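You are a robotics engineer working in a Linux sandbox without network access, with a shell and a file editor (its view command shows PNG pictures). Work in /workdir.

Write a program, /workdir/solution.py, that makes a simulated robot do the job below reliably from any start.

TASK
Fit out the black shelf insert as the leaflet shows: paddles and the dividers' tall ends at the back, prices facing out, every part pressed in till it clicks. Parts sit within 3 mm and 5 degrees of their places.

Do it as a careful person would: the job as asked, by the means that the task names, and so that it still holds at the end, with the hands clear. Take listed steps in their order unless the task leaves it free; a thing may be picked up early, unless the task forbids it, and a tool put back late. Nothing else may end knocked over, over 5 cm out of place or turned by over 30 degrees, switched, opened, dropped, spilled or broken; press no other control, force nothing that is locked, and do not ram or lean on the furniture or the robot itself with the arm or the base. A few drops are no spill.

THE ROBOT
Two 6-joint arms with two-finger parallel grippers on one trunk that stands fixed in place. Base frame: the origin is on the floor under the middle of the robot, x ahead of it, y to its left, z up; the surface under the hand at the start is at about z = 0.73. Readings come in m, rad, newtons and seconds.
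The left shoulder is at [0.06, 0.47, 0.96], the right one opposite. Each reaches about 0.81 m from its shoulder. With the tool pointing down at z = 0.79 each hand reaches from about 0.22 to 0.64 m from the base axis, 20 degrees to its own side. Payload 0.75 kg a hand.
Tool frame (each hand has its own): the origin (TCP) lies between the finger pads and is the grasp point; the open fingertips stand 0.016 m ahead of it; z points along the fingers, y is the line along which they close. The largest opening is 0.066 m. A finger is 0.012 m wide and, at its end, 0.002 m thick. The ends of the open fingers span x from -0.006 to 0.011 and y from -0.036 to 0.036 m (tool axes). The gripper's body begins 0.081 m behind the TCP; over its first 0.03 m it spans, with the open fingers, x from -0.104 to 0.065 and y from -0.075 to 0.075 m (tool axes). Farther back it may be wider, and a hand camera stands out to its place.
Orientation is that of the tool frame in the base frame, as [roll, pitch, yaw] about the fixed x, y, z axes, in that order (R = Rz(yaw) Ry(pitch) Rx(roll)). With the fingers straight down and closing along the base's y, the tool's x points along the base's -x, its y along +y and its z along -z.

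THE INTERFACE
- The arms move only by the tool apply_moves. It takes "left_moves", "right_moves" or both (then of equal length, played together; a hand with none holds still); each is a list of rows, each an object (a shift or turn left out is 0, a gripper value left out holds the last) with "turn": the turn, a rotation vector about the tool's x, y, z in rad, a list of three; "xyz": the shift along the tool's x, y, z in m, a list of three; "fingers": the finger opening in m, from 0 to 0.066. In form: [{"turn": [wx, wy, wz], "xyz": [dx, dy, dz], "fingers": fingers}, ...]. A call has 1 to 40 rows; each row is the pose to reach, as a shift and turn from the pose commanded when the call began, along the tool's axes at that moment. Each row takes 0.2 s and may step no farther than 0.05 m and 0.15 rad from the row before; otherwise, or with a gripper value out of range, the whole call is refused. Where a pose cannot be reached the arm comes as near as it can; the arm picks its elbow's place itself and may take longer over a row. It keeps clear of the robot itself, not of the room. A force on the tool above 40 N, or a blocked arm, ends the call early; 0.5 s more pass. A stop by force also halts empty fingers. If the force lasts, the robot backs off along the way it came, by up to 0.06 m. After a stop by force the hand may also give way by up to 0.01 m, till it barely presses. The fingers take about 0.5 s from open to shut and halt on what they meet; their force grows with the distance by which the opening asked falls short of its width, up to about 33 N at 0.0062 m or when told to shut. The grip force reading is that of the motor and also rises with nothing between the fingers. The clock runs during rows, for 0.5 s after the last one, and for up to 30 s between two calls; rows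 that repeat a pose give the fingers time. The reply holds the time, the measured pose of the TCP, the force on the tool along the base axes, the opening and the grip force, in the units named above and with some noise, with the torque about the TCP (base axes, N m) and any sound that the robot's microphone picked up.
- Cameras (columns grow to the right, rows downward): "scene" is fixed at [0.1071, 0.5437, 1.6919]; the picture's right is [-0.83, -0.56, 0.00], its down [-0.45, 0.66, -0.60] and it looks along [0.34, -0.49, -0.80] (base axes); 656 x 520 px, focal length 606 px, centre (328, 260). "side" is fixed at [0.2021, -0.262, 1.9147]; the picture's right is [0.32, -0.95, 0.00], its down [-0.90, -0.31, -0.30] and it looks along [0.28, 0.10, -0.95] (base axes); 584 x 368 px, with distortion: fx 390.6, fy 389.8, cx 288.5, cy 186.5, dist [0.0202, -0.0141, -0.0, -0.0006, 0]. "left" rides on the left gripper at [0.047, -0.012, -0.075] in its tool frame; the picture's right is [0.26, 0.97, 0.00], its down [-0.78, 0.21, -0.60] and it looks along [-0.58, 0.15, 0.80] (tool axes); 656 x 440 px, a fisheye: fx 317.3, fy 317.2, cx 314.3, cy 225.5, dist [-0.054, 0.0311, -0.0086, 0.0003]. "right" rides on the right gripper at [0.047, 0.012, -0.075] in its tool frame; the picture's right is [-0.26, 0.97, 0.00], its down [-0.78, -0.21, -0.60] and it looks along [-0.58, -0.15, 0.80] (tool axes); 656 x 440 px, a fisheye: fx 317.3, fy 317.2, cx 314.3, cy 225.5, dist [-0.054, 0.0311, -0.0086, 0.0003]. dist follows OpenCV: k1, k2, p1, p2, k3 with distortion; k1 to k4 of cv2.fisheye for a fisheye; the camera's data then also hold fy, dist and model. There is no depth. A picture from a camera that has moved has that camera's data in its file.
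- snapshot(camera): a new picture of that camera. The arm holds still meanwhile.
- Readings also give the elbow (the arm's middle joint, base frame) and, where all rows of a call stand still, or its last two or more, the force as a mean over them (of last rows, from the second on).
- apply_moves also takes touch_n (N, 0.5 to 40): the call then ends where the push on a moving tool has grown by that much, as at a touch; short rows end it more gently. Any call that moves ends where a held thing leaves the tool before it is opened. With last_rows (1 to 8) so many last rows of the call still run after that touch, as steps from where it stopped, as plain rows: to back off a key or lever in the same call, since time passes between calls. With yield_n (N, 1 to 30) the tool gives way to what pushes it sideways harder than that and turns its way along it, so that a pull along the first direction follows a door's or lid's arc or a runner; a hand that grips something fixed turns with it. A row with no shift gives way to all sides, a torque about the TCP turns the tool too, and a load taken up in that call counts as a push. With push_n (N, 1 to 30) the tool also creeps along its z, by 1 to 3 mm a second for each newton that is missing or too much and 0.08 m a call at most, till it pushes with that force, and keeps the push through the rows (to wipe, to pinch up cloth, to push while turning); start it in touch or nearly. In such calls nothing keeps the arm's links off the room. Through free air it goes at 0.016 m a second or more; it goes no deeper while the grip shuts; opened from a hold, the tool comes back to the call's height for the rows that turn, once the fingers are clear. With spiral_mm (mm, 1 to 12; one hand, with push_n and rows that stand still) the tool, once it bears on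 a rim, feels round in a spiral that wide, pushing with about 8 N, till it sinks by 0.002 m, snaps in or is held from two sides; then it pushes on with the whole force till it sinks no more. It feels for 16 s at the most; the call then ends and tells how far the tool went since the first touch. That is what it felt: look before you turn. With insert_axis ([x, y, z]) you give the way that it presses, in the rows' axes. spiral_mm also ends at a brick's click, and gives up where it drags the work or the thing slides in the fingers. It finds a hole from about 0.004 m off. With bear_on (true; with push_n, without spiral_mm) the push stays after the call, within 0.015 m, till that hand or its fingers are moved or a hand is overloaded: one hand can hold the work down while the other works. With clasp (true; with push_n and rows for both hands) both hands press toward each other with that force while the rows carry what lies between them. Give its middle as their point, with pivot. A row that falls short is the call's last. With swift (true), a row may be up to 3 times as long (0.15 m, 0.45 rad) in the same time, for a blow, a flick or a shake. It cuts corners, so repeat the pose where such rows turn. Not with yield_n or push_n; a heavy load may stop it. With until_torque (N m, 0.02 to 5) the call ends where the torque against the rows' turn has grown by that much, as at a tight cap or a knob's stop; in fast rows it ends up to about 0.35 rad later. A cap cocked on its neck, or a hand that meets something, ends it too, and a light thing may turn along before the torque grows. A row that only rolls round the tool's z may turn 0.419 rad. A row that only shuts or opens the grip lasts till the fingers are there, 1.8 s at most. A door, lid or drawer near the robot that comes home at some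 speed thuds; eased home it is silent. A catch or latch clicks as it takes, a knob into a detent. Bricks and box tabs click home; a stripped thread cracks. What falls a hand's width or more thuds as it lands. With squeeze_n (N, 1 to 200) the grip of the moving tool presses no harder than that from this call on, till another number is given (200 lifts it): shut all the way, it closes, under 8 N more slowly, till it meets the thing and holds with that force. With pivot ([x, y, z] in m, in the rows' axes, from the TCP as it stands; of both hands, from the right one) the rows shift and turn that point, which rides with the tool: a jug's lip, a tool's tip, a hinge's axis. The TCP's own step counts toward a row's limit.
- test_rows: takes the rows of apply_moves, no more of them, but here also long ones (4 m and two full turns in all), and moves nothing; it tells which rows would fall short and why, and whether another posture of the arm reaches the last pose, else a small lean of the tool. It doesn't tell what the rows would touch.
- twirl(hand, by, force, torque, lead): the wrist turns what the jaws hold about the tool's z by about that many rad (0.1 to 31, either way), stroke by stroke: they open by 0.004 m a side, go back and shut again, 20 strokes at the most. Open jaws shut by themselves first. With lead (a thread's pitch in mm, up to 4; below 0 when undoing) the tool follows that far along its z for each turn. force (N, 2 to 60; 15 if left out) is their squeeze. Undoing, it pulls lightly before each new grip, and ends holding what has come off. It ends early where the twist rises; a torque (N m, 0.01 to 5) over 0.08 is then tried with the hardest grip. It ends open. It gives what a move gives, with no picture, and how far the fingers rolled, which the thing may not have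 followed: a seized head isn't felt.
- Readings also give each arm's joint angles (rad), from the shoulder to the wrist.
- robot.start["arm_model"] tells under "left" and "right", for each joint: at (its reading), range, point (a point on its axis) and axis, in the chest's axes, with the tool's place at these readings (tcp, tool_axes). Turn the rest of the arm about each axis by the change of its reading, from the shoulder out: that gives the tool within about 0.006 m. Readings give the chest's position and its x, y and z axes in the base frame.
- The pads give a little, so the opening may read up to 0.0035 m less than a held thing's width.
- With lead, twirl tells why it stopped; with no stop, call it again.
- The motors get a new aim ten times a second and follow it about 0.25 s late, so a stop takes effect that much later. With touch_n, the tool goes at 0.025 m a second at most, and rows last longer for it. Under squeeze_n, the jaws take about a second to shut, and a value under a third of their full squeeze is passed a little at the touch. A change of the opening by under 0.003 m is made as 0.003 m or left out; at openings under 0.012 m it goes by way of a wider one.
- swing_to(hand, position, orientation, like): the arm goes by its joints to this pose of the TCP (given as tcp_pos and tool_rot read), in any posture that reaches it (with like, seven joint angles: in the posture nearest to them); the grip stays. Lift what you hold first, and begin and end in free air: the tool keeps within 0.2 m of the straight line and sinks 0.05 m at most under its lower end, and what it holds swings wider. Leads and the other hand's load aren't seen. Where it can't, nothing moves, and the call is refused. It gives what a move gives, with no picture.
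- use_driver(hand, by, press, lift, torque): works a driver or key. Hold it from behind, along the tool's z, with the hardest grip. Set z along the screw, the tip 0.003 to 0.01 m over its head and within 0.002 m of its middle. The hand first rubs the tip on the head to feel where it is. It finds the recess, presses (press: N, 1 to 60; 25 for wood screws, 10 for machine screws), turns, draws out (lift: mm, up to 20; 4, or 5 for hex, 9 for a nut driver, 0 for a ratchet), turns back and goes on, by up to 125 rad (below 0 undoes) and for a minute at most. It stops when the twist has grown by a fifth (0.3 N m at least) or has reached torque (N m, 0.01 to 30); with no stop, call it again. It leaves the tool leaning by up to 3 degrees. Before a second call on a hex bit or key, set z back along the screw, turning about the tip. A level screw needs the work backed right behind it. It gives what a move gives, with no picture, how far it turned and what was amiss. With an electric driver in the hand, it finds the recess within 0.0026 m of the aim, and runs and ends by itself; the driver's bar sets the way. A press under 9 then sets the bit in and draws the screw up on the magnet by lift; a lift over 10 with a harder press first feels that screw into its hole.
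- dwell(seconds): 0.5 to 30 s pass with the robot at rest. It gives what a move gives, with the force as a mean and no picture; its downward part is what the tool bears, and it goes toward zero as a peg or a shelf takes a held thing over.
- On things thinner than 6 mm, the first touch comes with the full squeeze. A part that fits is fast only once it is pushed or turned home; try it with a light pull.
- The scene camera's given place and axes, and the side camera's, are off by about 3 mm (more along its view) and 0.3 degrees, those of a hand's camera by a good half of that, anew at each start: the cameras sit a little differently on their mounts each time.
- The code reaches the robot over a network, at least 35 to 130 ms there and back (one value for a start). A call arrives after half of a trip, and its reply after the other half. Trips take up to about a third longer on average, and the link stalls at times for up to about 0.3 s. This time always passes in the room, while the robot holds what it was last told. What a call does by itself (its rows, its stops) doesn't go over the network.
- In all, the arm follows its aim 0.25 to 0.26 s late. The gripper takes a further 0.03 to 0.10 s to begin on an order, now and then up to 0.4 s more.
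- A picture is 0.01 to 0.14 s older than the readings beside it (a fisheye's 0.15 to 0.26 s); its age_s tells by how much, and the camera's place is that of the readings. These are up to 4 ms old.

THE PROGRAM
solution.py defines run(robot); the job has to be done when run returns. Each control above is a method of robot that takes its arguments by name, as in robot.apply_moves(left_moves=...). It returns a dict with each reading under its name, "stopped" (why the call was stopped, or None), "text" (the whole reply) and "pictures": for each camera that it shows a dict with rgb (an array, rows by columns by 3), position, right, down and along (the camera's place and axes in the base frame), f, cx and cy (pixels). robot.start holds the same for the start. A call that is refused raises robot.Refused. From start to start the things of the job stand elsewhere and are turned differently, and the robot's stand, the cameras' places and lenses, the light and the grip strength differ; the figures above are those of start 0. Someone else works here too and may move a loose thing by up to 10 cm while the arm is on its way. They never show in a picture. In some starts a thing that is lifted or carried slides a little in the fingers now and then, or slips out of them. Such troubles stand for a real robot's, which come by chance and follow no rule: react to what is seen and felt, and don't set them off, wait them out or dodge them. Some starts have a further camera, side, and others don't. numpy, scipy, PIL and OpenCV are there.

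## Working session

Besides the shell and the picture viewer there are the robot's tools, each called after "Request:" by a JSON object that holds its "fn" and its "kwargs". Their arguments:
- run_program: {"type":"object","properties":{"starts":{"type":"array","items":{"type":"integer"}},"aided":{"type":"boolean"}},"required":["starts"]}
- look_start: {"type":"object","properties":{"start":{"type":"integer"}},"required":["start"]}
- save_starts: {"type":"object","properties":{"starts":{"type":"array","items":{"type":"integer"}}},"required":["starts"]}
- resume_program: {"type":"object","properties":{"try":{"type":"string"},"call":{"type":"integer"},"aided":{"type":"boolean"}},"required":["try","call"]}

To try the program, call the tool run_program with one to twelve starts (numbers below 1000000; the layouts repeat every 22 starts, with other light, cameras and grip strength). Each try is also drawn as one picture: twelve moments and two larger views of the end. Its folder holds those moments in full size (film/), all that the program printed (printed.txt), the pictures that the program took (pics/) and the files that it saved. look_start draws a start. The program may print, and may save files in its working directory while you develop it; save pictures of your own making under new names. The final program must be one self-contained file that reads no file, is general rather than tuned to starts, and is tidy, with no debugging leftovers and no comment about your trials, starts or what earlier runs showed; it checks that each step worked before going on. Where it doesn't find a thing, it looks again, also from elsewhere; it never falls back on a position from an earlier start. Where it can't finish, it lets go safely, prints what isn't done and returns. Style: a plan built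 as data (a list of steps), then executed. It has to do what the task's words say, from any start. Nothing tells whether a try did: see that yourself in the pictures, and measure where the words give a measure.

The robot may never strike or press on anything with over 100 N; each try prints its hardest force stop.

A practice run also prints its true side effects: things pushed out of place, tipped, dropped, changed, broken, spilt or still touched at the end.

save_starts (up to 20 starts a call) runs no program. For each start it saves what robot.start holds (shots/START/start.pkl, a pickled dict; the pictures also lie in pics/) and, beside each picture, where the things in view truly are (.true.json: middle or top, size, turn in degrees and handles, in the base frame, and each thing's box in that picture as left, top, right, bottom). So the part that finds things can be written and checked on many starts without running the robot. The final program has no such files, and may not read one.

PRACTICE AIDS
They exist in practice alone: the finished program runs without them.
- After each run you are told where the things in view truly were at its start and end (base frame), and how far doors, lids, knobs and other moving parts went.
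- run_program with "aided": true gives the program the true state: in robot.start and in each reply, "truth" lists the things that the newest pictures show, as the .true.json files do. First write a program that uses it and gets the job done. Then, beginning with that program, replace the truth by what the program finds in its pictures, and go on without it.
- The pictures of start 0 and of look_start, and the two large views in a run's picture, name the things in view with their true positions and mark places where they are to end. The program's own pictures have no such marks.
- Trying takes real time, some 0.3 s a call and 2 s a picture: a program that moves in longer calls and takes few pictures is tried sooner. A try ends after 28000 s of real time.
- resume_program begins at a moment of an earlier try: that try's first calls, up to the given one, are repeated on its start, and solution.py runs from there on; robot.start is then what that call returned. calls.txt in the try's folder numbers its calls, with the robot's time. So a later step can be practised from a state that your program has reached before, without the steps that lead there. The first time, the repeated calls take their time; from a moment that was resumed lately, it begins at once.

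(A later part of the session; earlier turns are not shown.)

```bash
cd /workdir/dev; cat src/f_room.py src/g_plan.py
```

```text
# ---------------------------------------------------------------- finding room to move and to look

DOWN = np.diag([-1.0, 1.0, -1.0])
WORK_SPACE = np.array([[-1.0, -0.6], [0.92, 0.68]])
STAND = Shape([box((-300, 200), (-620, 620), (0, 840))]
              + [box((-30, 150), (y - 90, y + 90), (800, 1020)) for y in (-470, 470)], step=500)
TRAVEL_MARGIN = 0.012
APPROACH = 0.04
TABLE_EDGES = np.array([[-0.35, -0.59], [0.3, 0.6]])  # as seen from the insert
PARTS = ('track', 'divider', 'stop', 'tag')


class Room:
    """All that is known to stand around, and the ways through it."""

    def __init__(self, arms):
        self.arms, self.things = arms, []
        self.insert = None
        self.random = np.random.default_rng(0)

    @property
    def table(self):
        return self.insert.frame[Z, 3] - INSERT_HEIGHT * MM

    def all_of(self, kind):
        return [thing for thing in self.things if thing.kind == kind]

    def holder(self, part):
        return next((arm for arm in self.arms if arm.held and arm.held.part is part), None)

    def other(self, arm):
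        return self.arms[arm is self.arms[0]]

    def around(self, arm, but=(), with_other=True):
        """What the arm has to keep clear of."""
        things = [thing for thing in self.things if thing not in but and not (arm.held and thing is arm.held.part)]
        return things + (self.other(arm).bodies() if with_other else [])

    def gaps(self, points, things, limit=0.05):
        """How far points are from the table, the walls and these things."""
        gaps = np.minimum(points[..., Z] - self.table,
                          np.minimum(points[..., :2] - WORK_SPACE[0], WORK_SPACE[1] - points[..., :2]).min(-1))
        flat = points.reshape(-1, 3)
        low, high = flat.min(0) - limit, flat.max(0) + limit
        for thing in things:
            corners = moved(thing.frame, thing.shape.corners)
            if (corners.min(0) < high).all() and (corners.max(0) > low).all():
                gaps = np.minimum(gaps, thing.distance(points, limit))
        return np.minimum(gaps, limit)

    def clearance(self, arm, qs, things, gap=None, load=None, limit=0.05):
        """For each posture, the room left around the arm and the points that it carries."""
        qs = np.atleast_2d(qs)
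        skin, count = arm.skin(qs, gap), len(HAND_MARGINS)
        hand = skin[:, :count]
        room = (self.gaps(hand, things + [Thing('stand', np.eye(4), STAND)], limit) - HAND_MARGINS).min(1)
        room = np.minimum(room, self.gaps(skin[:, count:], things, limit + 0.012).min(1) - 0.012)
        palm = moved(inverse(arm.base @ links(qs)[1]), hand[:, -len(PALM_SKIN):])
        room = np.where(LINKS[1].distance(palm, 0.01).min(1) < 0.004, -1, room)
        if load is not None:
            load = moved(arm.tool(qs), load)
            over_table = load[..., X].mean(1) - self.insert.frame[X, 3] - TABLE_EDGES[0, X] - 0.04
            room = np.minimum(room, np.minimum(self.gaps(load, things, limit).min(1), over_table))
        return room

    def home(self, arm):
        return arm.solve(pose(DOWN, [0.3, 0.44 * arm.side, 1.0]))

    def route(self, arm, goal, gap=None):
        """A free path of postures to the goal with a speed for each leg, or None."""
        things, load = self.around(arm), arm.load()
        gap = arm.gap if gap is None else gap

        def room(qs):
            return self.clearance(arm, qs, things, gap, load)

        ends = np.array([arm.q, goal])
        nodes = [ends, [self.home(arm)], ends - [0, 0.12, 0, 0, 0, 0], ends - [0, 0.3, 0, 0, 0, 0],
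                 ends - [0, 0.35, -0.3, 0, 0, 0], arm.solve(arm.tool(ends) @ shift(-0.06 * UP))]
        nodes += [arm.solve(shift(height * UP) @ arm.tool(ends)) for height in (0.03, 0.06, 0.1)]
        shares = self.random.random((40, 1))
        nodes.append(ends[0] * shares + ends[1] * (1 - shares) + [0, -0.25, 0.15, 0, 0, 0]
                     + self.random.normal(size=(40, 6)) * [0.25, 0.2, 0.3, 0.4, 0.3, 0.6])
        nodes = np.vstack(nodes)
        nodes = nodes[(joint_room(nodes) > 0) | (np.arange(len(nodes)) < 2)]
        need = np.minimum(room(nodes) - 0.002, TRAVEL_MARGIN)
        keep = (need == TRAVEL_MARGIN) | (np.arange(len(nodes)) < 2)
        nodes, need = nodes[keep], need[keep]
        steps = length((nodes[:, None] - nodes) * [0.6, 0.6, 0.4, 0.15, 0.2, 0.1]) + 0.03
        costs = steps + 3 * bool(arm.held) * np.maximum(arm.tool(nodes)[:, Z, 3] - self.table - 0.12, 0)
        legs = {}
        while True:
            total, before = dijkstra(costs, indices=0, return_predecessors=True)
            if np.isinf(total[1]):
                return None
            order = [1]
            while order[0]:
                order.insert(0, before[order[0]])
            for a, b in zip(order, order[1:]):
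                if (a, b) not in legs:
                    qs = np.linspace(nodes[a], nodes[b], int(steps[a, b] / 0.012) + 2)
                    left = room(qs)
                    if left.min() < min(need[a], need[b]):
                        costs[a, b] = costs[b, a] = np.inf
                        break
                    legs[a, b] = qs[1:], np.clip(4.5 * np.minimum(left[1:], left[:-1]), 0.04, 0.2)
            else:
                return tuple(np.concatenate(part) for part in zip(*(legs[leg] for leg in zip(order, order[1:]))))

    def vantages(self, arm, points, distance, lens, earlier, hiding, wander):
        """Postures from which the hand's camera shows the points well and adds most to earlier views, best first."""
        count = 6000
        targets = points[self.random.integers(len(points), size=count)]
        if length(points - points.mean(0)).max() < 0.1:
            targets = points.mean(0)
        looks = (rot(Z, self.random.uniform(-np.pi, np.pi, count)) @ rot(Y, np.arccos(self.random.uniform(-1, -0.55, count)))
                 @ rot(Z, self.random.uniform(-np.pi, np.pi, count)))
        eyes = targets - looks[..., Z] * distance * self.random.uniform(0.8, 1.3, (count, 1))
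        cameras = pose(looks @ rot(X, -self.random.uniform(0, 0.45, count)), eyes)
        qs = arm.solve(cameras @ inverse(arm.camera))
        usable = np.nonzero((joint_room(qs) > 0.05) & (qs[:, 2] > 0.75))[0][:500]
        qs, cameras, eyes = qs[usable], cameras[usable], eyes[usable]
        local = moved(inverse(cameras), points)
        worth = (sample(lens.sight, lens.lens(local), cv2.INTER_NEAREST) > 1) * np.minimum(distance / length(local), 1.1) ** 1.5
        for view in earlier:
            rays = points - view.frame[:3, 3]
            novelty = 0.2 + 0.55 * np.minimum(length(unit(points - eyes[:, None]) - unit(rays)), 1)
            worth *= np.where(view.shows(points) & (length(rays) < 1.7 * distance), novelty, 1)
        bonus = np.exp(wander * np.abs(qs - arm.q).sum(1))
        things, found = self.around(arm), []
        raised = [Thing('arm', shift(APPROACH * UP) @ body.frame, body.shape) for body in self.other(arm).bodies()]
        for i in np.argsort(-worth.sum(1) * bonus):
            if self.clearance(arm, qs[i], things + raised, OPEN)[0] > 0.02:
                seen = unhidden(eyes[i], points, [thing for thing in things if thing not in hiding])
                found.append(((worth[i] * seen).sum() * bonus[i], i))
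                if len(found) == 14:
                    break
        return [qs[i] for merit, i in sorted(found, reverse=True) if merit > 0]
# ---------------------------------------------------------------- planning grips and regrips

# A pinch closes along an axis of the part. The pads start at one of its points and are drawn back along
# `out` until the fingers clear the part, and also the table if the part lies on the side given as `rest`.
Pinch = namedtuple('Pinch', 'axis width cost out rest points')
PINCHES = {
    'track': [Pinch(Y, 40, 0.3, (0, 0, 1), 0, [(x, 0, 5) for x in (-55, -40, -25, -10, 10)]),
              Pinch(Y, 38, 0.3, (0, 0, 1), None, [(44.1, 0, 45.5)]),
              Pinch(Z, 6, 0.0, (-1, 0, 0), None, [(-64, 0, 3)])]
    + [pinch for side in (1, -1) for pinch in (
        Pinch(X, 5.2, 0.0, (0, side, 1), None, [(44.1, 12 * side, 50.5)]),
        Pinch(Z, 6, 0.0, (0, side, 0), None, [(x, 10 * side, 3) for x in (-55, -20, 15)]))],
    'divider': [Pinch(Y, 4, 0.0, (-0.5, 0, 1), None, [(-56, 0, 28), (-41, 0, 38), (-24, 0, 47)]),
                Pinch(Y, 4, 0.0, (0, 0, 1), None, [(0, 0, 47), (30, 0, 47)]),
                Pinch(Y, 4, 0.0, (1, 0, 1), None, [(62, 0, 47)])]
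    + [Pinch(Z, 4, 0.2, (0, side, 0), None, [(x, 6 * side, 2) for x in (-50, -20, 10, 45)]) for side in (1, -1)],
    'stop': [Pinch(X, 3.5, 0.0, (0, 0, 1), None, [(0, y, 41) for y in (-17, 0, 17)]),
             Pinch(Y, 58, 0.4, (0, 0, 1), None, [(0, 0, 43)])]
    + [pinch for side in (1, -1) for pinch in (
        Pinch(Y, 58, 0.4, (-side, 0, 0), 1.5 - side / 2, [(0, 0, 18), (0, 0, 24)]),
        Pinch(Z, 9, 0.3, (side, 0, 0), None, [(5 * side, y, 4.5) for y in (-8, 8)]))],
    'tag': [Pinch(X, 7, 0.0, (0, 0, 1), None, [(0, y, 29) for y in (-17, 0, 17)]),
            Pinch(Y, 58, 0.4, (0, 0, 1), None, [(0, 0, 29)])]
    + [pinch for side in (1, -1) for pinch in (
        Pinch(Y, 58, 0.4, (-side, 0, 0), 1.5 - side / 2, [(0, 0, 22)]),
        Pinch(Z, 38, 0.4, (-side, 0, 0), 1.5 - side / 2, [(0, y, 19) for y in (-17, 17)]))],
}
PAD_DOTS = np.array([(x, 0, z) for x in np.arange(-2.8, 10) for z in np.arange(2.5, 16)]) * MM
TIP_ROOM = 1.2 * MM
NARROW_SPREAD = 0.006
PUT_COST, PASS_COST = 2.0, 3.0

Grip = namedtuple('Grip', 'hand width cost')  # hand is the tool's pose in the part's frame
Move = namedtuple('Move', 'action arm frame grip')  # take, put, pass or fit, with the part at this frame


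def opening(width, spread=0.016):
    return min(width + spread, OPEN)


@functools.lru_cache(None)
def grips(kind):
    shape, found = SHAPES[kind], []
    for pinch in PINCHES[kind]:
        out, width = unit(np.array(pinch.out, float)), pinch.width * MM
        skin = np.vstack([hand_skin(width + 2.2 * TIP_ROOM), hand_skin(opening(width))])
        for point, lean, side in itertools.product(pinch.points, np.arange(-60, 61, 7.5) * DEG, (1, -1)):
            y, z = side * np.eye(3)[pinch.axis], -rot(pinch.axis, lean) @ out
            hand = pose(np.c_[np.cross(y, z), y, z], np.array(point) * MM) @ shift(-PAD)
            for _ in range(12):
                points = moved(hand, skin)
                room = shape.distance(points, 0.003).min()
                if pinch.rest is not None:
                    room = min(room, moved(RESTS[kind][int(pinch.rest)], points)[:, Z].min())
                if room > 0.97 * TIP_ROOM:
                    break
                hand = shift((TIP_ROOM - room) * out) @ hand
            area = min((shape.distance(moved(hand, PAD_DOTS + [0, face * width / 2, 0]), 0.001) < 1e-4).sum() for face in (1, -1))
            if room > 0.97 * TIP_ROOM and area >= 14:
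                lever = length(moved(hand, PAD) - shape.middle)
                found.append(Grip(hand, width, pinch.cost + (8 + 200 * lever) / area))
    return found


def backed_off(tool, distance, in_air=False):
    """The tool drawn away from a grip along its pads: backward in the air, else upward."""
    across = tool[..., :3, Y]
    return shift(distance * (-tool[..., :3, Z] if in_air else unit(UP - across * across[..., Z:]))) @ tool


def strain(room):
    """A cost that grows as a joint comes near its end."""
    return np.where(room > 0, 1.5 * np.exp(-np.abs(room) / 0.07), np.inf)


def tightness(room):
    """A cost that grows as the room around the hand shrinks."""
    return np.where(room > 0, 0.7 * np.exp(-np.abs(room) / 0.003) + 0.3 * np.exp(-np.abs(room) / 0.015), np.inf)


class Planner:
    """Finds the cheapest chain of grips from where a part is to its seat, by way of the table or from hand to hand."""

    def __init__(self, room):
        self.room = room

    @functools.lru_cache(None)
    def stations(self, kind):
        """Poses of a part on the table and poses in the air between the hands."""
        front = self.room.insert.frame[X, 3] + SHAPES['insert'].low[X]
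        spots = [pose(rot(Z, yaw * DEG), [front + x, y, self.room.table]) @ rest for rest in RESTS[kind][:3]
                 for x in (-0.11, -0.06, 0, 0.07) for y in np.arange(-0.42, 0.43, 0.06) for yaw in range(0, 360, 15)]
        middles = self.room.random.uniform([front - 0.1, -0.05, 0.11], [front - 0.06, 0.05, 0.16], (2000, 3))
        meetings = pose(Rotation.random(len(middles), 0).as_matrix(), middles + self.room.table * UP)
        return np.array(spots), meetings @ shift(-SHAPES[kind].middle)

    def rough_costs(self, arm, grip, frames, in_air):
        """What the joints' ranges and the table alone make of this grip with the part at these frames."""
        tools, costs = frames @ grip.hand, np.full(len(frames), np.inf)
        lowest = (tools[:, Z, :3] @ hand_shape(round(opening(grip.width) / MM)).corners.T + tools[:, Z, 3:]).min(1)
        fit = lowest > self.room.table + (0.05 if in_air else 0.0007)
        fit &= tools[:, Z, Z] < 0.3 if in_air else np.abs(tools[:, Z, Y]) < 0.35
        ends = tools[fit], backed_off(tools[fit], APPROACH, in_air)
        costs[fit] = strain(np.minimum(*(joint_room(arm.solve(end)) for end in ends)))
        return costs

    def cost(self, arm, grip, part, frame, in_air=False, extra=(), spread=0.016, reserve=0.0, slack=0.0):
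        """The cost of coming to this grip, or of leaving it, with the part at this frame."""
        frame = shift(slack * UP) @ frame
        cost = self.rough_costs(arm, grip, frame[None], in_air)[0]
        if np.isinf(cost):
            return cost
        qs = arm.solve(np.array([backed_off(frame @ grip.hand, share * APPROACH, in_air) for share in (0, 0.3, 0.6, 1)]))
        if joint_room(qs[0]) < reserve:
            return np.inf
        things = [thing for thing in self.room.things if thing is not part] + list(extra)
        room = self.room.clearance(arm, qs, things, opening(grip.width, spread), limit=0.03).min()
        own = Thing(part.kind, frame).distance(moved(arm.tool(qs), hand_skin(opening(grip.width))), 0.002).min()
        return cost + tightness(room + slack if own > 0.5 * TIP_ROOM else 0)

    @functools.lru_cache(None)
    def tables(self, kind):
        """For every arm and grip: the rough costs at the stations, and the cost of meeting every other grip."""
        holds = list(itertools.product(self.room.arms, grips(kind)))
        meetings = np.array([self.meeting_costs(grip, kind) for grip in grips(kind)])
        apart_only = np.full(meetings.shape, np.inf)
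        return (*(np.array([self.rough_costs(arm, grip, frames, in_air) for arm, grip in holds], np.float32)
                  for frames, in_air in zip(self.stations(kind), (False, True))),
                np.block([[apart_only, meetings], [meetings, apart_only]]))

    @functools.lru_cache(None)
    def open_hands(self, kind):
        return np.array([moved(grip.hand, hand_skin(opening(grip.width))[::7]) for grip in grips(kind)])

    def meeting_costs(self, grip, kind):
        hand = Thing('arm', grip.hand, hand_shape(round(opening(grip.width) / MM)))
        return 3 * tightness(hand.distance(self.open_hands(kind), 0.04).min(1) - 0.01)

    def grounded(self, part):
        """The part's frame, set right on the table if it was measured a little above or below it."""
        height = moved(part.frame, part.shape.corners)[:, Z].min() - self.room.table
        return shift(-height * (height < 0.005) * UP) @ part.frame

    def crowding(self, part, spots):
        """The cost of setting the part down at these spots, by how near other things are."""
        points = moved(spots, part.shape.points[::len(part.shape.points) // 25]) * [1, 1, 0] + (self.room.table + 0.006) * UP
        things = [thing for thing in self.room.things if thing is not part]
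        room = np.min([thing.distance(points, 0.08).min(1) for thing in things], 0)
        return np.where(room > 0.02, np.exp(-np.abs(room - 0.02) / 0.02), np.inf) + 0.5 * np.abs(spots[:, Y, 3] - part.middle[Y])

    def plan(self, part, seats):
        """The cost and the moves that bring the part to one of these frames; no moves if there is no way."""
        holds = list(itertools.product(self.room.arms, grips(part.kind)))
        holder = self.room.holder(part)
        if holder:
            holds.append((holder, holder.held.grip))
            first = np.r_[np.full(len(holds) - 1, np.inf), 0]
        else:
            frame = self.grounded(part)
            first = np.array([self.cost(arm, grip, part, frame) + grip.cost for arm, grip in holds])
        last = np.array([[self.cost(arm, grip, part, seat, spread=NARROW_SPREAD, reserve=0.05) for seat in seats] for arm, grip in holds])
        if np.isinf(first.min() + last.min()):
            return np.inf, []
        if (first + last.min(1)).min() < first.min() + last.min() + PUT_COST:
            chain, moves = [np.argmin(first + last.min(1))], []
            cost = (first + last.min(1)).min()
        else:
            cost, chain, moves = self.regrips(part, holds, first, last.min(1))
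            if not chain:
                return np.inf, []
        take = [] if holder else [Move('take', holds[chain[0]][0], part.frame, holds[chain[0]][1])]
        return cost, take + moves + [Move('fit', holds[chain[-1]][0], seats[last[chain[-1]].argmin()], holds[chain[-1]][1])]

    def regrips(self, part, holds, first, last):
        """Searches the chains of holds by their rough costs, and checks the best one's links until one stands."""
        spots, meetings = self.stations(part.kind)
        on_table, in_air, pairs = self.tables(part.kind)
        if len(holds) > len(pairs):
            arm, grip = holds[-1]
            on_table = np.vstack([on_table, self.rough_costs(arm, grip, spots, False)])
            in_air = np.vstack([in_air, self.rough_costs(arm, grip, meetings, True)])
            pairs = np.pad(pairs, (0, 1), constant_values=np.inf)
            pairs[-1, :-1] = np.where([other is arm for other, _ in holds[:-1]], np.inf, np.tile(self.meeting_costs(grip, part.kind), 2))
        on_table = on_table + self.crowding(part, spots) / 2
        with np.errstate(divide='ignore'):
            puts, passes = (-np.log(np.exp(-20.0 * costs) @ np.exp(-20.0 * costs).T) / 20
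                            for costs in (on_table.astype(float), in_air.astype(float)))
        links = np.stack([puts + PUT_COST, passes + PASS_COST + pairs], -1) + np.array([grip.cost for _, grip in holds])[:, None]
        checked = {}
        for _ in range(150):
            cheapest, totals, befores = links.min(2), [first], []
            for _ in range(3):
                sums = totals[-1][:, None] + cheapest
                befores.append(sums.argmin(0))
                totals.append(sums.min(0))
            totals = np.array(totals) + last
            if np.isinf(totals.min()):
                break
            depth, end = np.unravel_index(totals.argmin(), totals.shape)
            chain = [end]
            for before in befores[:depth][::-1]:
                chain.insert(0, before[chain[0]])
            keys = [(a, b, links[a, b].argmin()) for a, b in zip(chain, chain[1:])]
            extra = 0
            for a, b, airborne in set(keys) - set(checked):
                frames, costs = (meetings, in_air) if airborne else (spots, on_table)
                rise, checked[a, b, airborne] = self.check_link(part, holds[a], holds[b], frames, costs[a] + costs[b], airborne)
                links[a, b, airborne] += rise
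                extra += rise
            if extra < 0.7:
                return totals.min() + extra, chain, [move for key in keys for move in checked[key]]
        return np.inf, [], []

    def check_link(self, part, giver, taker, frames, rough, in_air):
        """How much dearer than thought the best station is for this change of grip, and its moves."""
        best, frame = np.inf, None
        for i in np.argsort(rough)[:10]:
            if rough[i] < best - 0.2:
                cost = rough[i]
                for (arm, grip), (other, other_grip) in ((giver, taker), (taker, giver)):
                    if np.isfinite(cost):
                        bodies = other.bodies(other.solve(frames[i] @ other_grip.hand))[:2] if in_air else []
                        cost += self.cost(arm, grip, part, frames[i], in_air, bodies) - self.rough_costs(arm, grip, frames[i:i + 1], in_air)[0]
                if cost < best:
                    best, frame = cost, frames[i]
        moves = [Move('hold_out' if in_air else 'put', giver[0], frame, giver[1]),
                 Move('take_over' if in_air else 'take', taker[0], frame, taker[1])]
        return max(best - rough.min() - 1.0, 0), moves
```

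```bash
cd /workdir/dev; cat src/h_eyes.py src/i_hands.py
```

```text
# ---------------------------------------------------------------- looking around

TABLE_GUESS = 0.73
STOCK = {'rack': 1, 'tag': 3, 'track': 3, 'divider': 4, 'stop': 3}


class Eyes:
    """Moves the hands about and takes pictures; calibrates the arms and finds the things."""

    def __init__(self, robot):
        self.robot = robot
        self.arms = [Arm(robot, name) for name in ('left', 'right')]
        self.room = Room(self.arms)
        self.fixed_cameras = [name for name in ('scene', 'side') if name in robot.start['pictures']]
        self.lenses = {}

    def snap(self, arm, doubt=CAMERA_DOUBT):
        picture = self.robot.snapshot(camera=arm.name)['pictures'][arm.name]
        if arm.camera is None:
            arm.camera = arm.given_camera = inverse(arm.read_tool) @ picture_frame(picture)
        arm.reading = posture(inverse(arm.shoulder) @ picture_frame(picture) @ inverse(arm.given_camera))
        return View(picture, arm.tool() @ arm.camera, doubt, self.arms, arm)

    def snap_fixed(self):
        pictures = [self.robot.snapshot(camera=name)['pictures'][name] for name in self.fixed_cameras]
        return [View(picture, picture_frame(picture), FIXED_CAMERA_DOUBT, self.arms) for picture in pictures]

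    def travel(self, arm, goal, fingers=None):
        if arm.astray:
            arm.swing(arm.q)
        way = self.room.route(arm, goal, max(fingers or 0, arm.gap))
        if way is not None:
            arm.go(*way, fingers)
        return way is not None

    def park(self, arm):
        if length(arm.q - self.room.home(arm)) > 0.1 and not self.travel(arm, self.room.home(arm)):
            raise Setback(f'the {arm.name} arm has no way back')

    def visit(self, arm, points, distance, earlier=(), wander=-0.06):
        """Brings the arm's camera to where it shows these points; tells whether there was such a place."""
        hiding = [thing for thing in self.room.things if thing.kind == 'unseen' or thing.distance(points).min() < MM]
        return any(self.travel(arm, q, OPEN) for factor in (1, 1.3, 1.8)
                   for q in self.room.vantages(arm, points, factor * distance, self.lenses[arm], earlier, hiding, wander)[:3])

    def find_insert(self):
        """Finds the insert roughly, as a dark rectangle on a light ground."""
        for arm in self.arms:
            arm.swing(self.room.home(arm))
        for arm in self.arms:
            arm.go([arm.q], FAST, OPEN)
            self.lenses[arm] = self.snap(arm, UNCALIBRATED_DOUBT)
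        size = SHAPES['insert'].high - SHAPES['insert'].low
        cell, height = 0.004, TABLE_GUESS + INSERT_HEIGHT * MM
        ground = np.stack(np.meshgrid(np.arange(0.25, 0.9, cell), np.arange(-0.55, 0.55, cell), height, indexing='ij'), -1)[:, :, 0]
        patch = np.stack(np.meshgrid(*[np.arange(-50, 51) * cell] * 2, 0, indexing='ij'), -1)[:, :, 0]
        for look in (self.snap_fixed, self.sweep_hands):
            total, weight = 0, 0
            for view in look():
                shown = view.shows(ground.reshape(-1, 3)).reshape(ground.shape[:2])
                light = sample(view.image, view.project(ground)).max(2)
                if shown.sum() > 100:
                    dark = np.clip(6 * (0.75 - light / np.percentile(light[shown], 80)), -1, 1)
                    total, weight = total + dark * shown, weight + shown
            dark, best = np.float32(total / np.maximum(weight, 1)), (1.0, None)
            for yaw in np.arange(-44, 45, 2) * DEG:
                beyond = (np.abs(patch @ rot(Z, yaw)) - size / 2)[..., :2].max(2)
                inner, rim = beyond < 0, (beyond > 0) & (beyond < 0.035)
                scores = cv2.filter2D(dark, -1, inner / inner.sum() - rim / rim.sum(), borderType=cv2.BORDER_CONSTANT)
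                middle = ground[np.unravel_index(scores.argmax(), scores.shape)]
                if scores.max() > best[0]:
                    best = scores.max(), pose(rot(Z, yaw), middle) @ shift(-SHAPES['insert'].middle * [1, 1, 0])
            if best[1] is not None:
                self.room.insert = Thing('insert', best[1])
                self.room.things = [self.room.insert]
                print(best)
                return
        raise Setback('the insert is not to be seen')

    def sweep_hands(self):
        """Pictures of the table from high up, for as long as nothing on it is known."""
        views = []
        for arm in self.arms:
            for y, yaw in ((0.3, 0.0), (0.15, 0.6), (0.15, -0.6)):
                arm.slide(pose(rot(Z, yaw) @ DOWN, [0.36, y * arm.side, 1.05]), 0.15)
                views.append(self.snap(arm, UNCALIBRATED_DOUBT))
            arm.go([self.room.home(arm)], 0.15)
        return views

    def unseen_things(self, centre=None, radius=1.0):
        """Stand-ins for loose parts that may lie around there, and for the leaflet until it has been found."""
        room = self.room
        layer = Shape([box((-radius / MM, radius / MM), (-radius / MM, radius / MM), (0, 62))], step=500)
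        unseen = [Thing('unseen', shift(np.r_[(room.insert.middle if centre is None else centre)[:2], room.table]), layer)]
        if not room.all_of('leaflet'):
            behind = Shape([prism(Y, (-380, 380), [(70, 0), (400, 0), (400, 290), (215, 290)])], step=500)
            unseen.append(Thing('unseen', room.insert.frame, behind))
        return unseen

    def calibrate(self):
        """Finds each arm's joint offsets, and its camera's and shoulder's true place, from views of the insert."""
        room, insert = self.room, self.room.insert
        room.things = [insert] + self.unseen_things()
        points = moved(insert.frame, insert.shape.points[::25])
        shots = []
        for arm in self.arms:
            for _ in range(14):
                own = [view for owner, _, view, _ in shots if owner is arm]
                if len(own) == 8:
                    break
                if self.visit(arm, points, 0.19, own[-2:], wander=0.12):
                    view = self.snap(arm, UNCALIBRATED_DOUBT)
                    if match_insert(view, insert, 44 if len(own) < 3 else 20):
                        shots.append((arm, arm.reading, view, inverse(insert.frame) @ view.frame))
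                        self.fit_arms(shots)
            self.park(arm)
        misses = self.fit_arms(shots) if shots else []
        shots = [shot for shot, miss in zip(shots, misses) if miss < 2.5]
        print(np.round(misses,1), [(a.offset*1e3).round() for a in self.arms], insert.frame[:3,3], to_twist(insert.frame)[2])
        if any(sum(shot[0] is arm for shot in shots) < 5 for arm in self.arms):
            raise Setback('the views of the insert do not agree')
        self.fit_arms(shots)
        room.things = [insert, Thing('brackets', insert.frame)]
        for _, _, view, camera in shots:
            view.frame = insert.frame @ camera
        return [view for _, _, view, _ in shots]

    def survey(self, arm, points, distance, most, views=()):
        """Pictures from this arm until nearly all the points are shown three times."""
        views = list(views)
        for _ in range(most):
            shown = sum((view.shows(points) & (length(points - view.frame[:3, 3]) < 1.7 * distance) for view in views),
                        np.zeros(len(points)))
            if (shown >= 3).mean() > 0.95 or not self.visit(arm, points, distance, views):
                break
            views.append(self.snap(arm))
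        return views

    def look_over(self, centre, radius):
        """Pictures of the table around this point, from both hands and the fixed cameras."""
        room, insert = self.room, self.room.insert
        step = min(0.03, radius / 6)
        ground = np.stack(np.meshgrid(np.arange(-0.3, 0.23, step), np.arange(-0.55, 0.56, step), 0), -1).reshape(-1, 3)
        wanted = (ground[:, X] < -0.11) | (np.abs(ground[:, Y]) > 0.12) if radius > 0.5 else ground[:, X] < 1
        ground = moved(insert.frame, ground[wanted])
        ground = ground[length((ground - centre)[:, :2]) < radius]
        things, views = room.things, []
        try:
            room.things = things + self.unseen_things(centre, radius)
            for arm in self.arms:
                own = ground[arm.side * (ground[:, Y] - insert.frame[Y, 3]) > -0.04]
                if len(own) > 0.2 * len(ground):
                    views += self.survey(arm, own, 0.24, 13 if radius > 0.5 else 6)
                    self.park(arm)
        finally:
            room.things = things
        views += self.snap_fixed()
        for view in views[-len(self.fixed_cameras):]:
            pin(view, insert, things)
        return views

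    def take_stock(self, centre=None, radius=1.0, earlier=()):
        """Finds the loose things anew, around this point or on the whole table."""
        room = self.room
        centre = room.insert.middle if centre is None else centre
        views = self.look_over(centre, radius)
        if not room.all_of('leaflet'):
            room.things += filter(None, [find_leaflet(views + list(earlier), room.insert, room.table)])
        doubted = [thing for thing in room.things if thing.kind in STOCK and not thing.seated
                   and length((thing.middle - centre)[:2]) < radius and not room.holder(thing)]
        room.things = [thing for thing in room.things if thing not in doubted or still_there(thing, views, room.things)]
        low, high = (np.clip(centre[:2] + way * (radius + 0.03), *(room.insert.frame[:2, 3] + TABLE_EDGES)) for way in (-1, 1))
        sweep = Sweep(views, low, high, room.table)
        for kind, count in STOCK.items():
            known = [thing for thing in room.things if thing.kind != 'brackets']
            for rack in room.all_of('rack') * (kind == 'tag'):
                room.things += [tag for tag in racked_tags(rack, views, known)
                                if tag.colour not in [other.colour for other in room.things]]
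            if len(room.all_of(kind)) < count:
                known = [thing for thing in room.things if thing.kind != 'brackets']
                room.things += detect(kind, count - len(room.all_of(kind)), sweep, views + list(earlier), known)
            for tag in room.all_of(kind) * (kind == 'tag'):
                if not tag.seated and not room.holder(tag) and length((tag.middle - centre)[:2]) < radius:
                    face_label(tag, views, room.things)
        trace('stock', room.things, views)
        return views

    def fit_arms(self, shots):
        """Makes the arms' models agree with the cameras' poses seen from the insert; returns each shot's miss."""
        insert, start = self.room.insert, self.room.insert.frame
        doubts = np.r_[np.tile([0.02] * 3 + [0.06] * 3 + [0.003] * 3 + [0.003] * 3 + [0.004] * 3 + [0.002] * 3, 2), [0.05] * 4]
        whiten = [np.linalg.cholesky(np.linalg.inv(np.linalg.inv(view.certainty) + np.diag((0.6 * CAMERA_DOUBT) ** 2))).T
                  for _, _, view, _ in shots]

        def apply(values):
            values = values * doubts
            for arm, own in zip(self.arms, values[:36].reshape(2, 18)):
                arm.offset = own[:6]
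                arm.camera = arm.given_camera @ from_twist(own[6:12])
                arm.base = arm.shoulder @ from_twist(own[12:])
            insert.frame = shift(values[36:39]) @ start @ pose(rot(Z, values[39]))
            cameras = np.array([arm.tool(reading + arm.offset) @ arm.camera for arm, reading, _, _ in shots])
            twists = to_twist(inverse(insert.frame @ np.array([shot[3] for shot in shots])) @ cameras)
            return (np.array(whiten) @ twists[..., None])[..., 0]

        fit = least_squares(lambda values: np.r_[apply(values).ravel(), values], np.zeros(40), loss='soft_l1', f_scale=2)
        return np.sqrt((apply(fit.x) ** 2).mean(1))


def match_insert(view, insert, reach):
    """Finds the view's pose from the insert, which may show this many pixels from where it is expected."""
    edges = view.edges(insert, most=300)
    if len(edges.points) < 100:
        return False
    image = cv2.GaussianBlur(view.image.mean(2), (0, 0), 1.5)
    slopes = np.dstack([cv2.Sobel(image, cv2.CV_32F, *order) / 8 * (view.sight > 1) for order in ((1, 0), (0, 1))])
    steps = np.arange(-reach, reach + 1, 2)
    shifts = np.stack(np.meshgrid(steps, steps), -1).reshape(-1, 1, 2)
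    middle, best = edges.pixels.mean(0), (-np.inf, None)
    for turn, scale in itertools.product(np.linspace(-0.08, 0.08, 5) * reach / 44, (0.96, 1, 1.04)):
        pixels = (edges.pixels - middle) @ rot(Z, turn)[:2, :2] * scale + middle + shifts
        rises = (sample(slopes, pixels, cv2.INTER_NEAREST) * edges.normals).sum(2) * np.sign(edges.contrast)
        scores = np.tanh(rises / 4).sum(1)
        if scores.max() > best[0]:
            best = scores.max(), pixels[scores.argmax()]
    local = moved(inverse(view.frame) @ insert.frame, edges.points)
    twist = least_squares(lambda t: np.r_[(view.lens(moved(from_twist(t), local)) - best[1]).ravel(), 100 * t[:3], 1000 * t[3:]],
                          np.zeros(6)).x
    view.frame = view.frame @ inverse(from_twist(twist))
    (view.frame, told), = align(Thing('insert', insert.frame), [view], [], insert.frame, [1e-6] * 6, reaches=(6, 6, 4, 3, 3, 2, 2))
    view.certainty = view.certainty + told
    share = agreement(insert, [view], [])[0]
    print('insert',round(share,2),end='; ')
    return share > 0.5
# ---------------------------------------------------------------- taking, setting down and handing over

RESTING_DOUBT = [0.02, 0.02, 0.1, 0.006, 0.006, 0.0013]
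HELD_DOUBT = [0.02, 0.06, 0.02, 0.003, 0.0012, 0.003]


def outline(thing):
    return moved(thing.frame, thing.shape.points[::len(thing.shape.points) // 50])


def fit_in_views(part, views, others, frame, doubt, changes):
    """Fits the part from where it is thought to be and from the best of these changes; returns each view's agreement.

    The pose is given as the last view has it.
    """
    start, cameras, results = part.frame, [view.frame for view in views], []
    for guess in [start] + search(part, views, others, changes, 0.001, 3):
        part.frame = guess
        fitted = align(part, views, others, frame, doubt, start)
        for view, (camera, _) in zip(views, fitted):
            view.frame = camera
        shares, counts = np.array([agreement(part, [view], others) for view in views]).T
        surprise = length(to_twist(inverse(frame) @ part.frame @ inverse(start) @ frame) / doubt)
        merit = np.average(shares, weights=counts + 1) - min(surprise, 3) * 3 / (counts.sum() + 30)
        results.append((merit, cameras[-1] @ inverse(views[-1].frame) @ part.frame, np.where(counts > 30, shares, np.nan)))
        for view, camera in zip(views, cameras):
            view.frame = camera
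    trace('guesses', start, results)
    _, part.frame, shares = max(results, key=lambda result: result[0])
    return shares


class Hands(Eyes):
    """The moves that a planner's chain is made of. Each checks its outcome and raises a Setback if it failed."""

    def __init__(self, robot):
        super().__init__(robot)
        self.planner = Planner(self.room)

    def reach(self, arm, tool, fingers=None):
        goal = arm.solve(tool)
        if joint_room(goal) < -0.03 or not self.travel(arm, goal, fingers):
            raise Setback(f'the {arm.name} arm finds no way there')

    def refit(self, part, views, expected):
        """Corrects a lying part's pose by these views."""
        part.frame = expected
        frame = level_at(part)
        shares = fit_in_views(part, views, self.room.things, frame, RESTING_DOUBT,
                              changes_about(frame, yaw=(9 * DEG, DEG), x=(0.012, 0.0012), y=(0.012, 0.0012)))
        trace('refit', part, views, expected, self.room.things, shares)
        if (shares < 0.33).any():
            part.frame = expected
            raise Lost(part)

    def measure_held(self, arm, views):
        """Finds where the held part sits in the fingers."""
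        held, tool = arm.held, arm.tool()
        before, frame = tool @ held.place, tool @ shift(PAD)
        held.part.frame = before
        shares = fit_in_views(held.part, views, self.room.things, frame, HELD_DOUBT,
                              changes_about(frame, pitch=(24 * DEG, 1.5 * DEG), x=(0.015, 0.0015), z=(0.015, 0.0015)))
        trace('held', held.part, views, before, self.room.things, shares)
        place = inverse(tool) @ held.part.frame
        arm.held = held._replace(place=place)
        distance, angle = apart(held.grip.hand @ shift(PAD), inverse(place) @ shift(PAD))
        if distance > 0.005 or angle > 6 * DEG:
            arm.held = Held(held.part, held.grip._replace(hand=inverse(place)), place)
            raise Setback(f'the {held.part.kind} sits otherwise in the fingers than planned')

    def take(self, part, move):
        arm, grip = move.arm, move.grip
        self.park(self.room.other(arm))
        expected, views = settled(part, self.room.table), []
        last_view = self.lenses[arm].placed(backed_off(part.frame @ grip.hand, APPROACH) @ arm.camera)
        if self.visit(arm, outline(part), 0.16, [last_view]):
            views.append(self.snap(arm, 1.5 * CAMERA_DOUBT))
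            self.refit(part, views, expected)
        self.reach(arm, backed_off(part.frame @ grip.hand, APPROACH), opening(grip.width))
        self.refit(part, views + [self.snap(arm)], expected)
        if np.isinf(self.planner.cost(arm, grip, part, self.planner.grounded(part), slack=0.0015)):
            raise Setback(f'the {part.kind} lies otherwise than planned')
        self.close_on(arm, part, grip)
        arm.slide(backed_off(arm.tool(), APPROACH), 0.04)
        self.measure_held(arm, [self.snap(arm)])

    def close_on(self, arm, part, grip, in_air=False):
        tool = part.frame @ grip.hand
        arm.slide(backed_off(tool, 0.018, in_air))
        arm.slide(tool, 0.03, free=False)
        miss = to_twist(inverse(tool) @ arm.tool())[3:]
        trace('close', arm, tool)
        if length(miss) > 0.005:
            raise Lost(part)
        arm.grip(0)
        trace('shut', arm, tool)
        if not max(grip.width - 0.004, 0.0008) < arm.gap < grip.width + 0.003:
            raise Lost(part)
        arm.held = Held(part, grip, shift(miss * [-1, 0, -1]) @ inverse(grip.hand))

    def let_go(self, arm, spread=0.016, in_air=False):
        held, arm.held = arm.held, None
        arm.grip(opening(held.grip.width, spread))
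        arm.slide(backed_off(arm.tool(), APPROACH, in_air), 0.04)

    def put(self, part, move):
        arm = move.arm
        self.park(self.room.other(arm))
        self.reach(arm, shift(0.03 * UP) @ move.frame @ inverse(arm.held.place))
        self.measure_held(arm, [self.snap(arm)])
        tool = move.frame @ inverse(arm.held.place)
        arm.slide(shift(0.008 * UP) @ tool)
        arm.slide(shift(-0.004 * UP) @ tool, 0.02, free=False)
        arm.relax()
        trace('put', arm, tool)
        part.frame = shift((part.frame - move.frame)[:3, 3]) @ move.frame
        self.let_go(arm)

    def hold_out(self, part, move):
        self.park(self.room.other(move.arm))
        self.reach(move.arm, move.frame @ inverse(move.arm.held.place))

    def take_over(self, part, move):
        arm, grip, giver = move.arm, move.grip, self.room.other(move.arm)
        views = [self.snap(giver, 1.5 * CAMERA_DOUBT)]
        if self.visit(arm, outline(part), 0.16):
            views.append(self.snap(arm, 1.5 * CAMERA_DOUBT))
            self.measure_held(giver, views)
        self.reach(arm, backed_off(part.frame @ grip.hand, APPROACH, True), opening(grip.width))
        self.measure_held(giver, views + [self.snap(arm)])
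        self.close_on(arm, part, grip, in_air=True)
        self.let_go(giver, in_air=True)
        views = [self.snap(giver, 1.5 * CAMERA_DOUBT), self.snap(arm)]
        self.park(giver)
        self.measure_held(arm, views)
```

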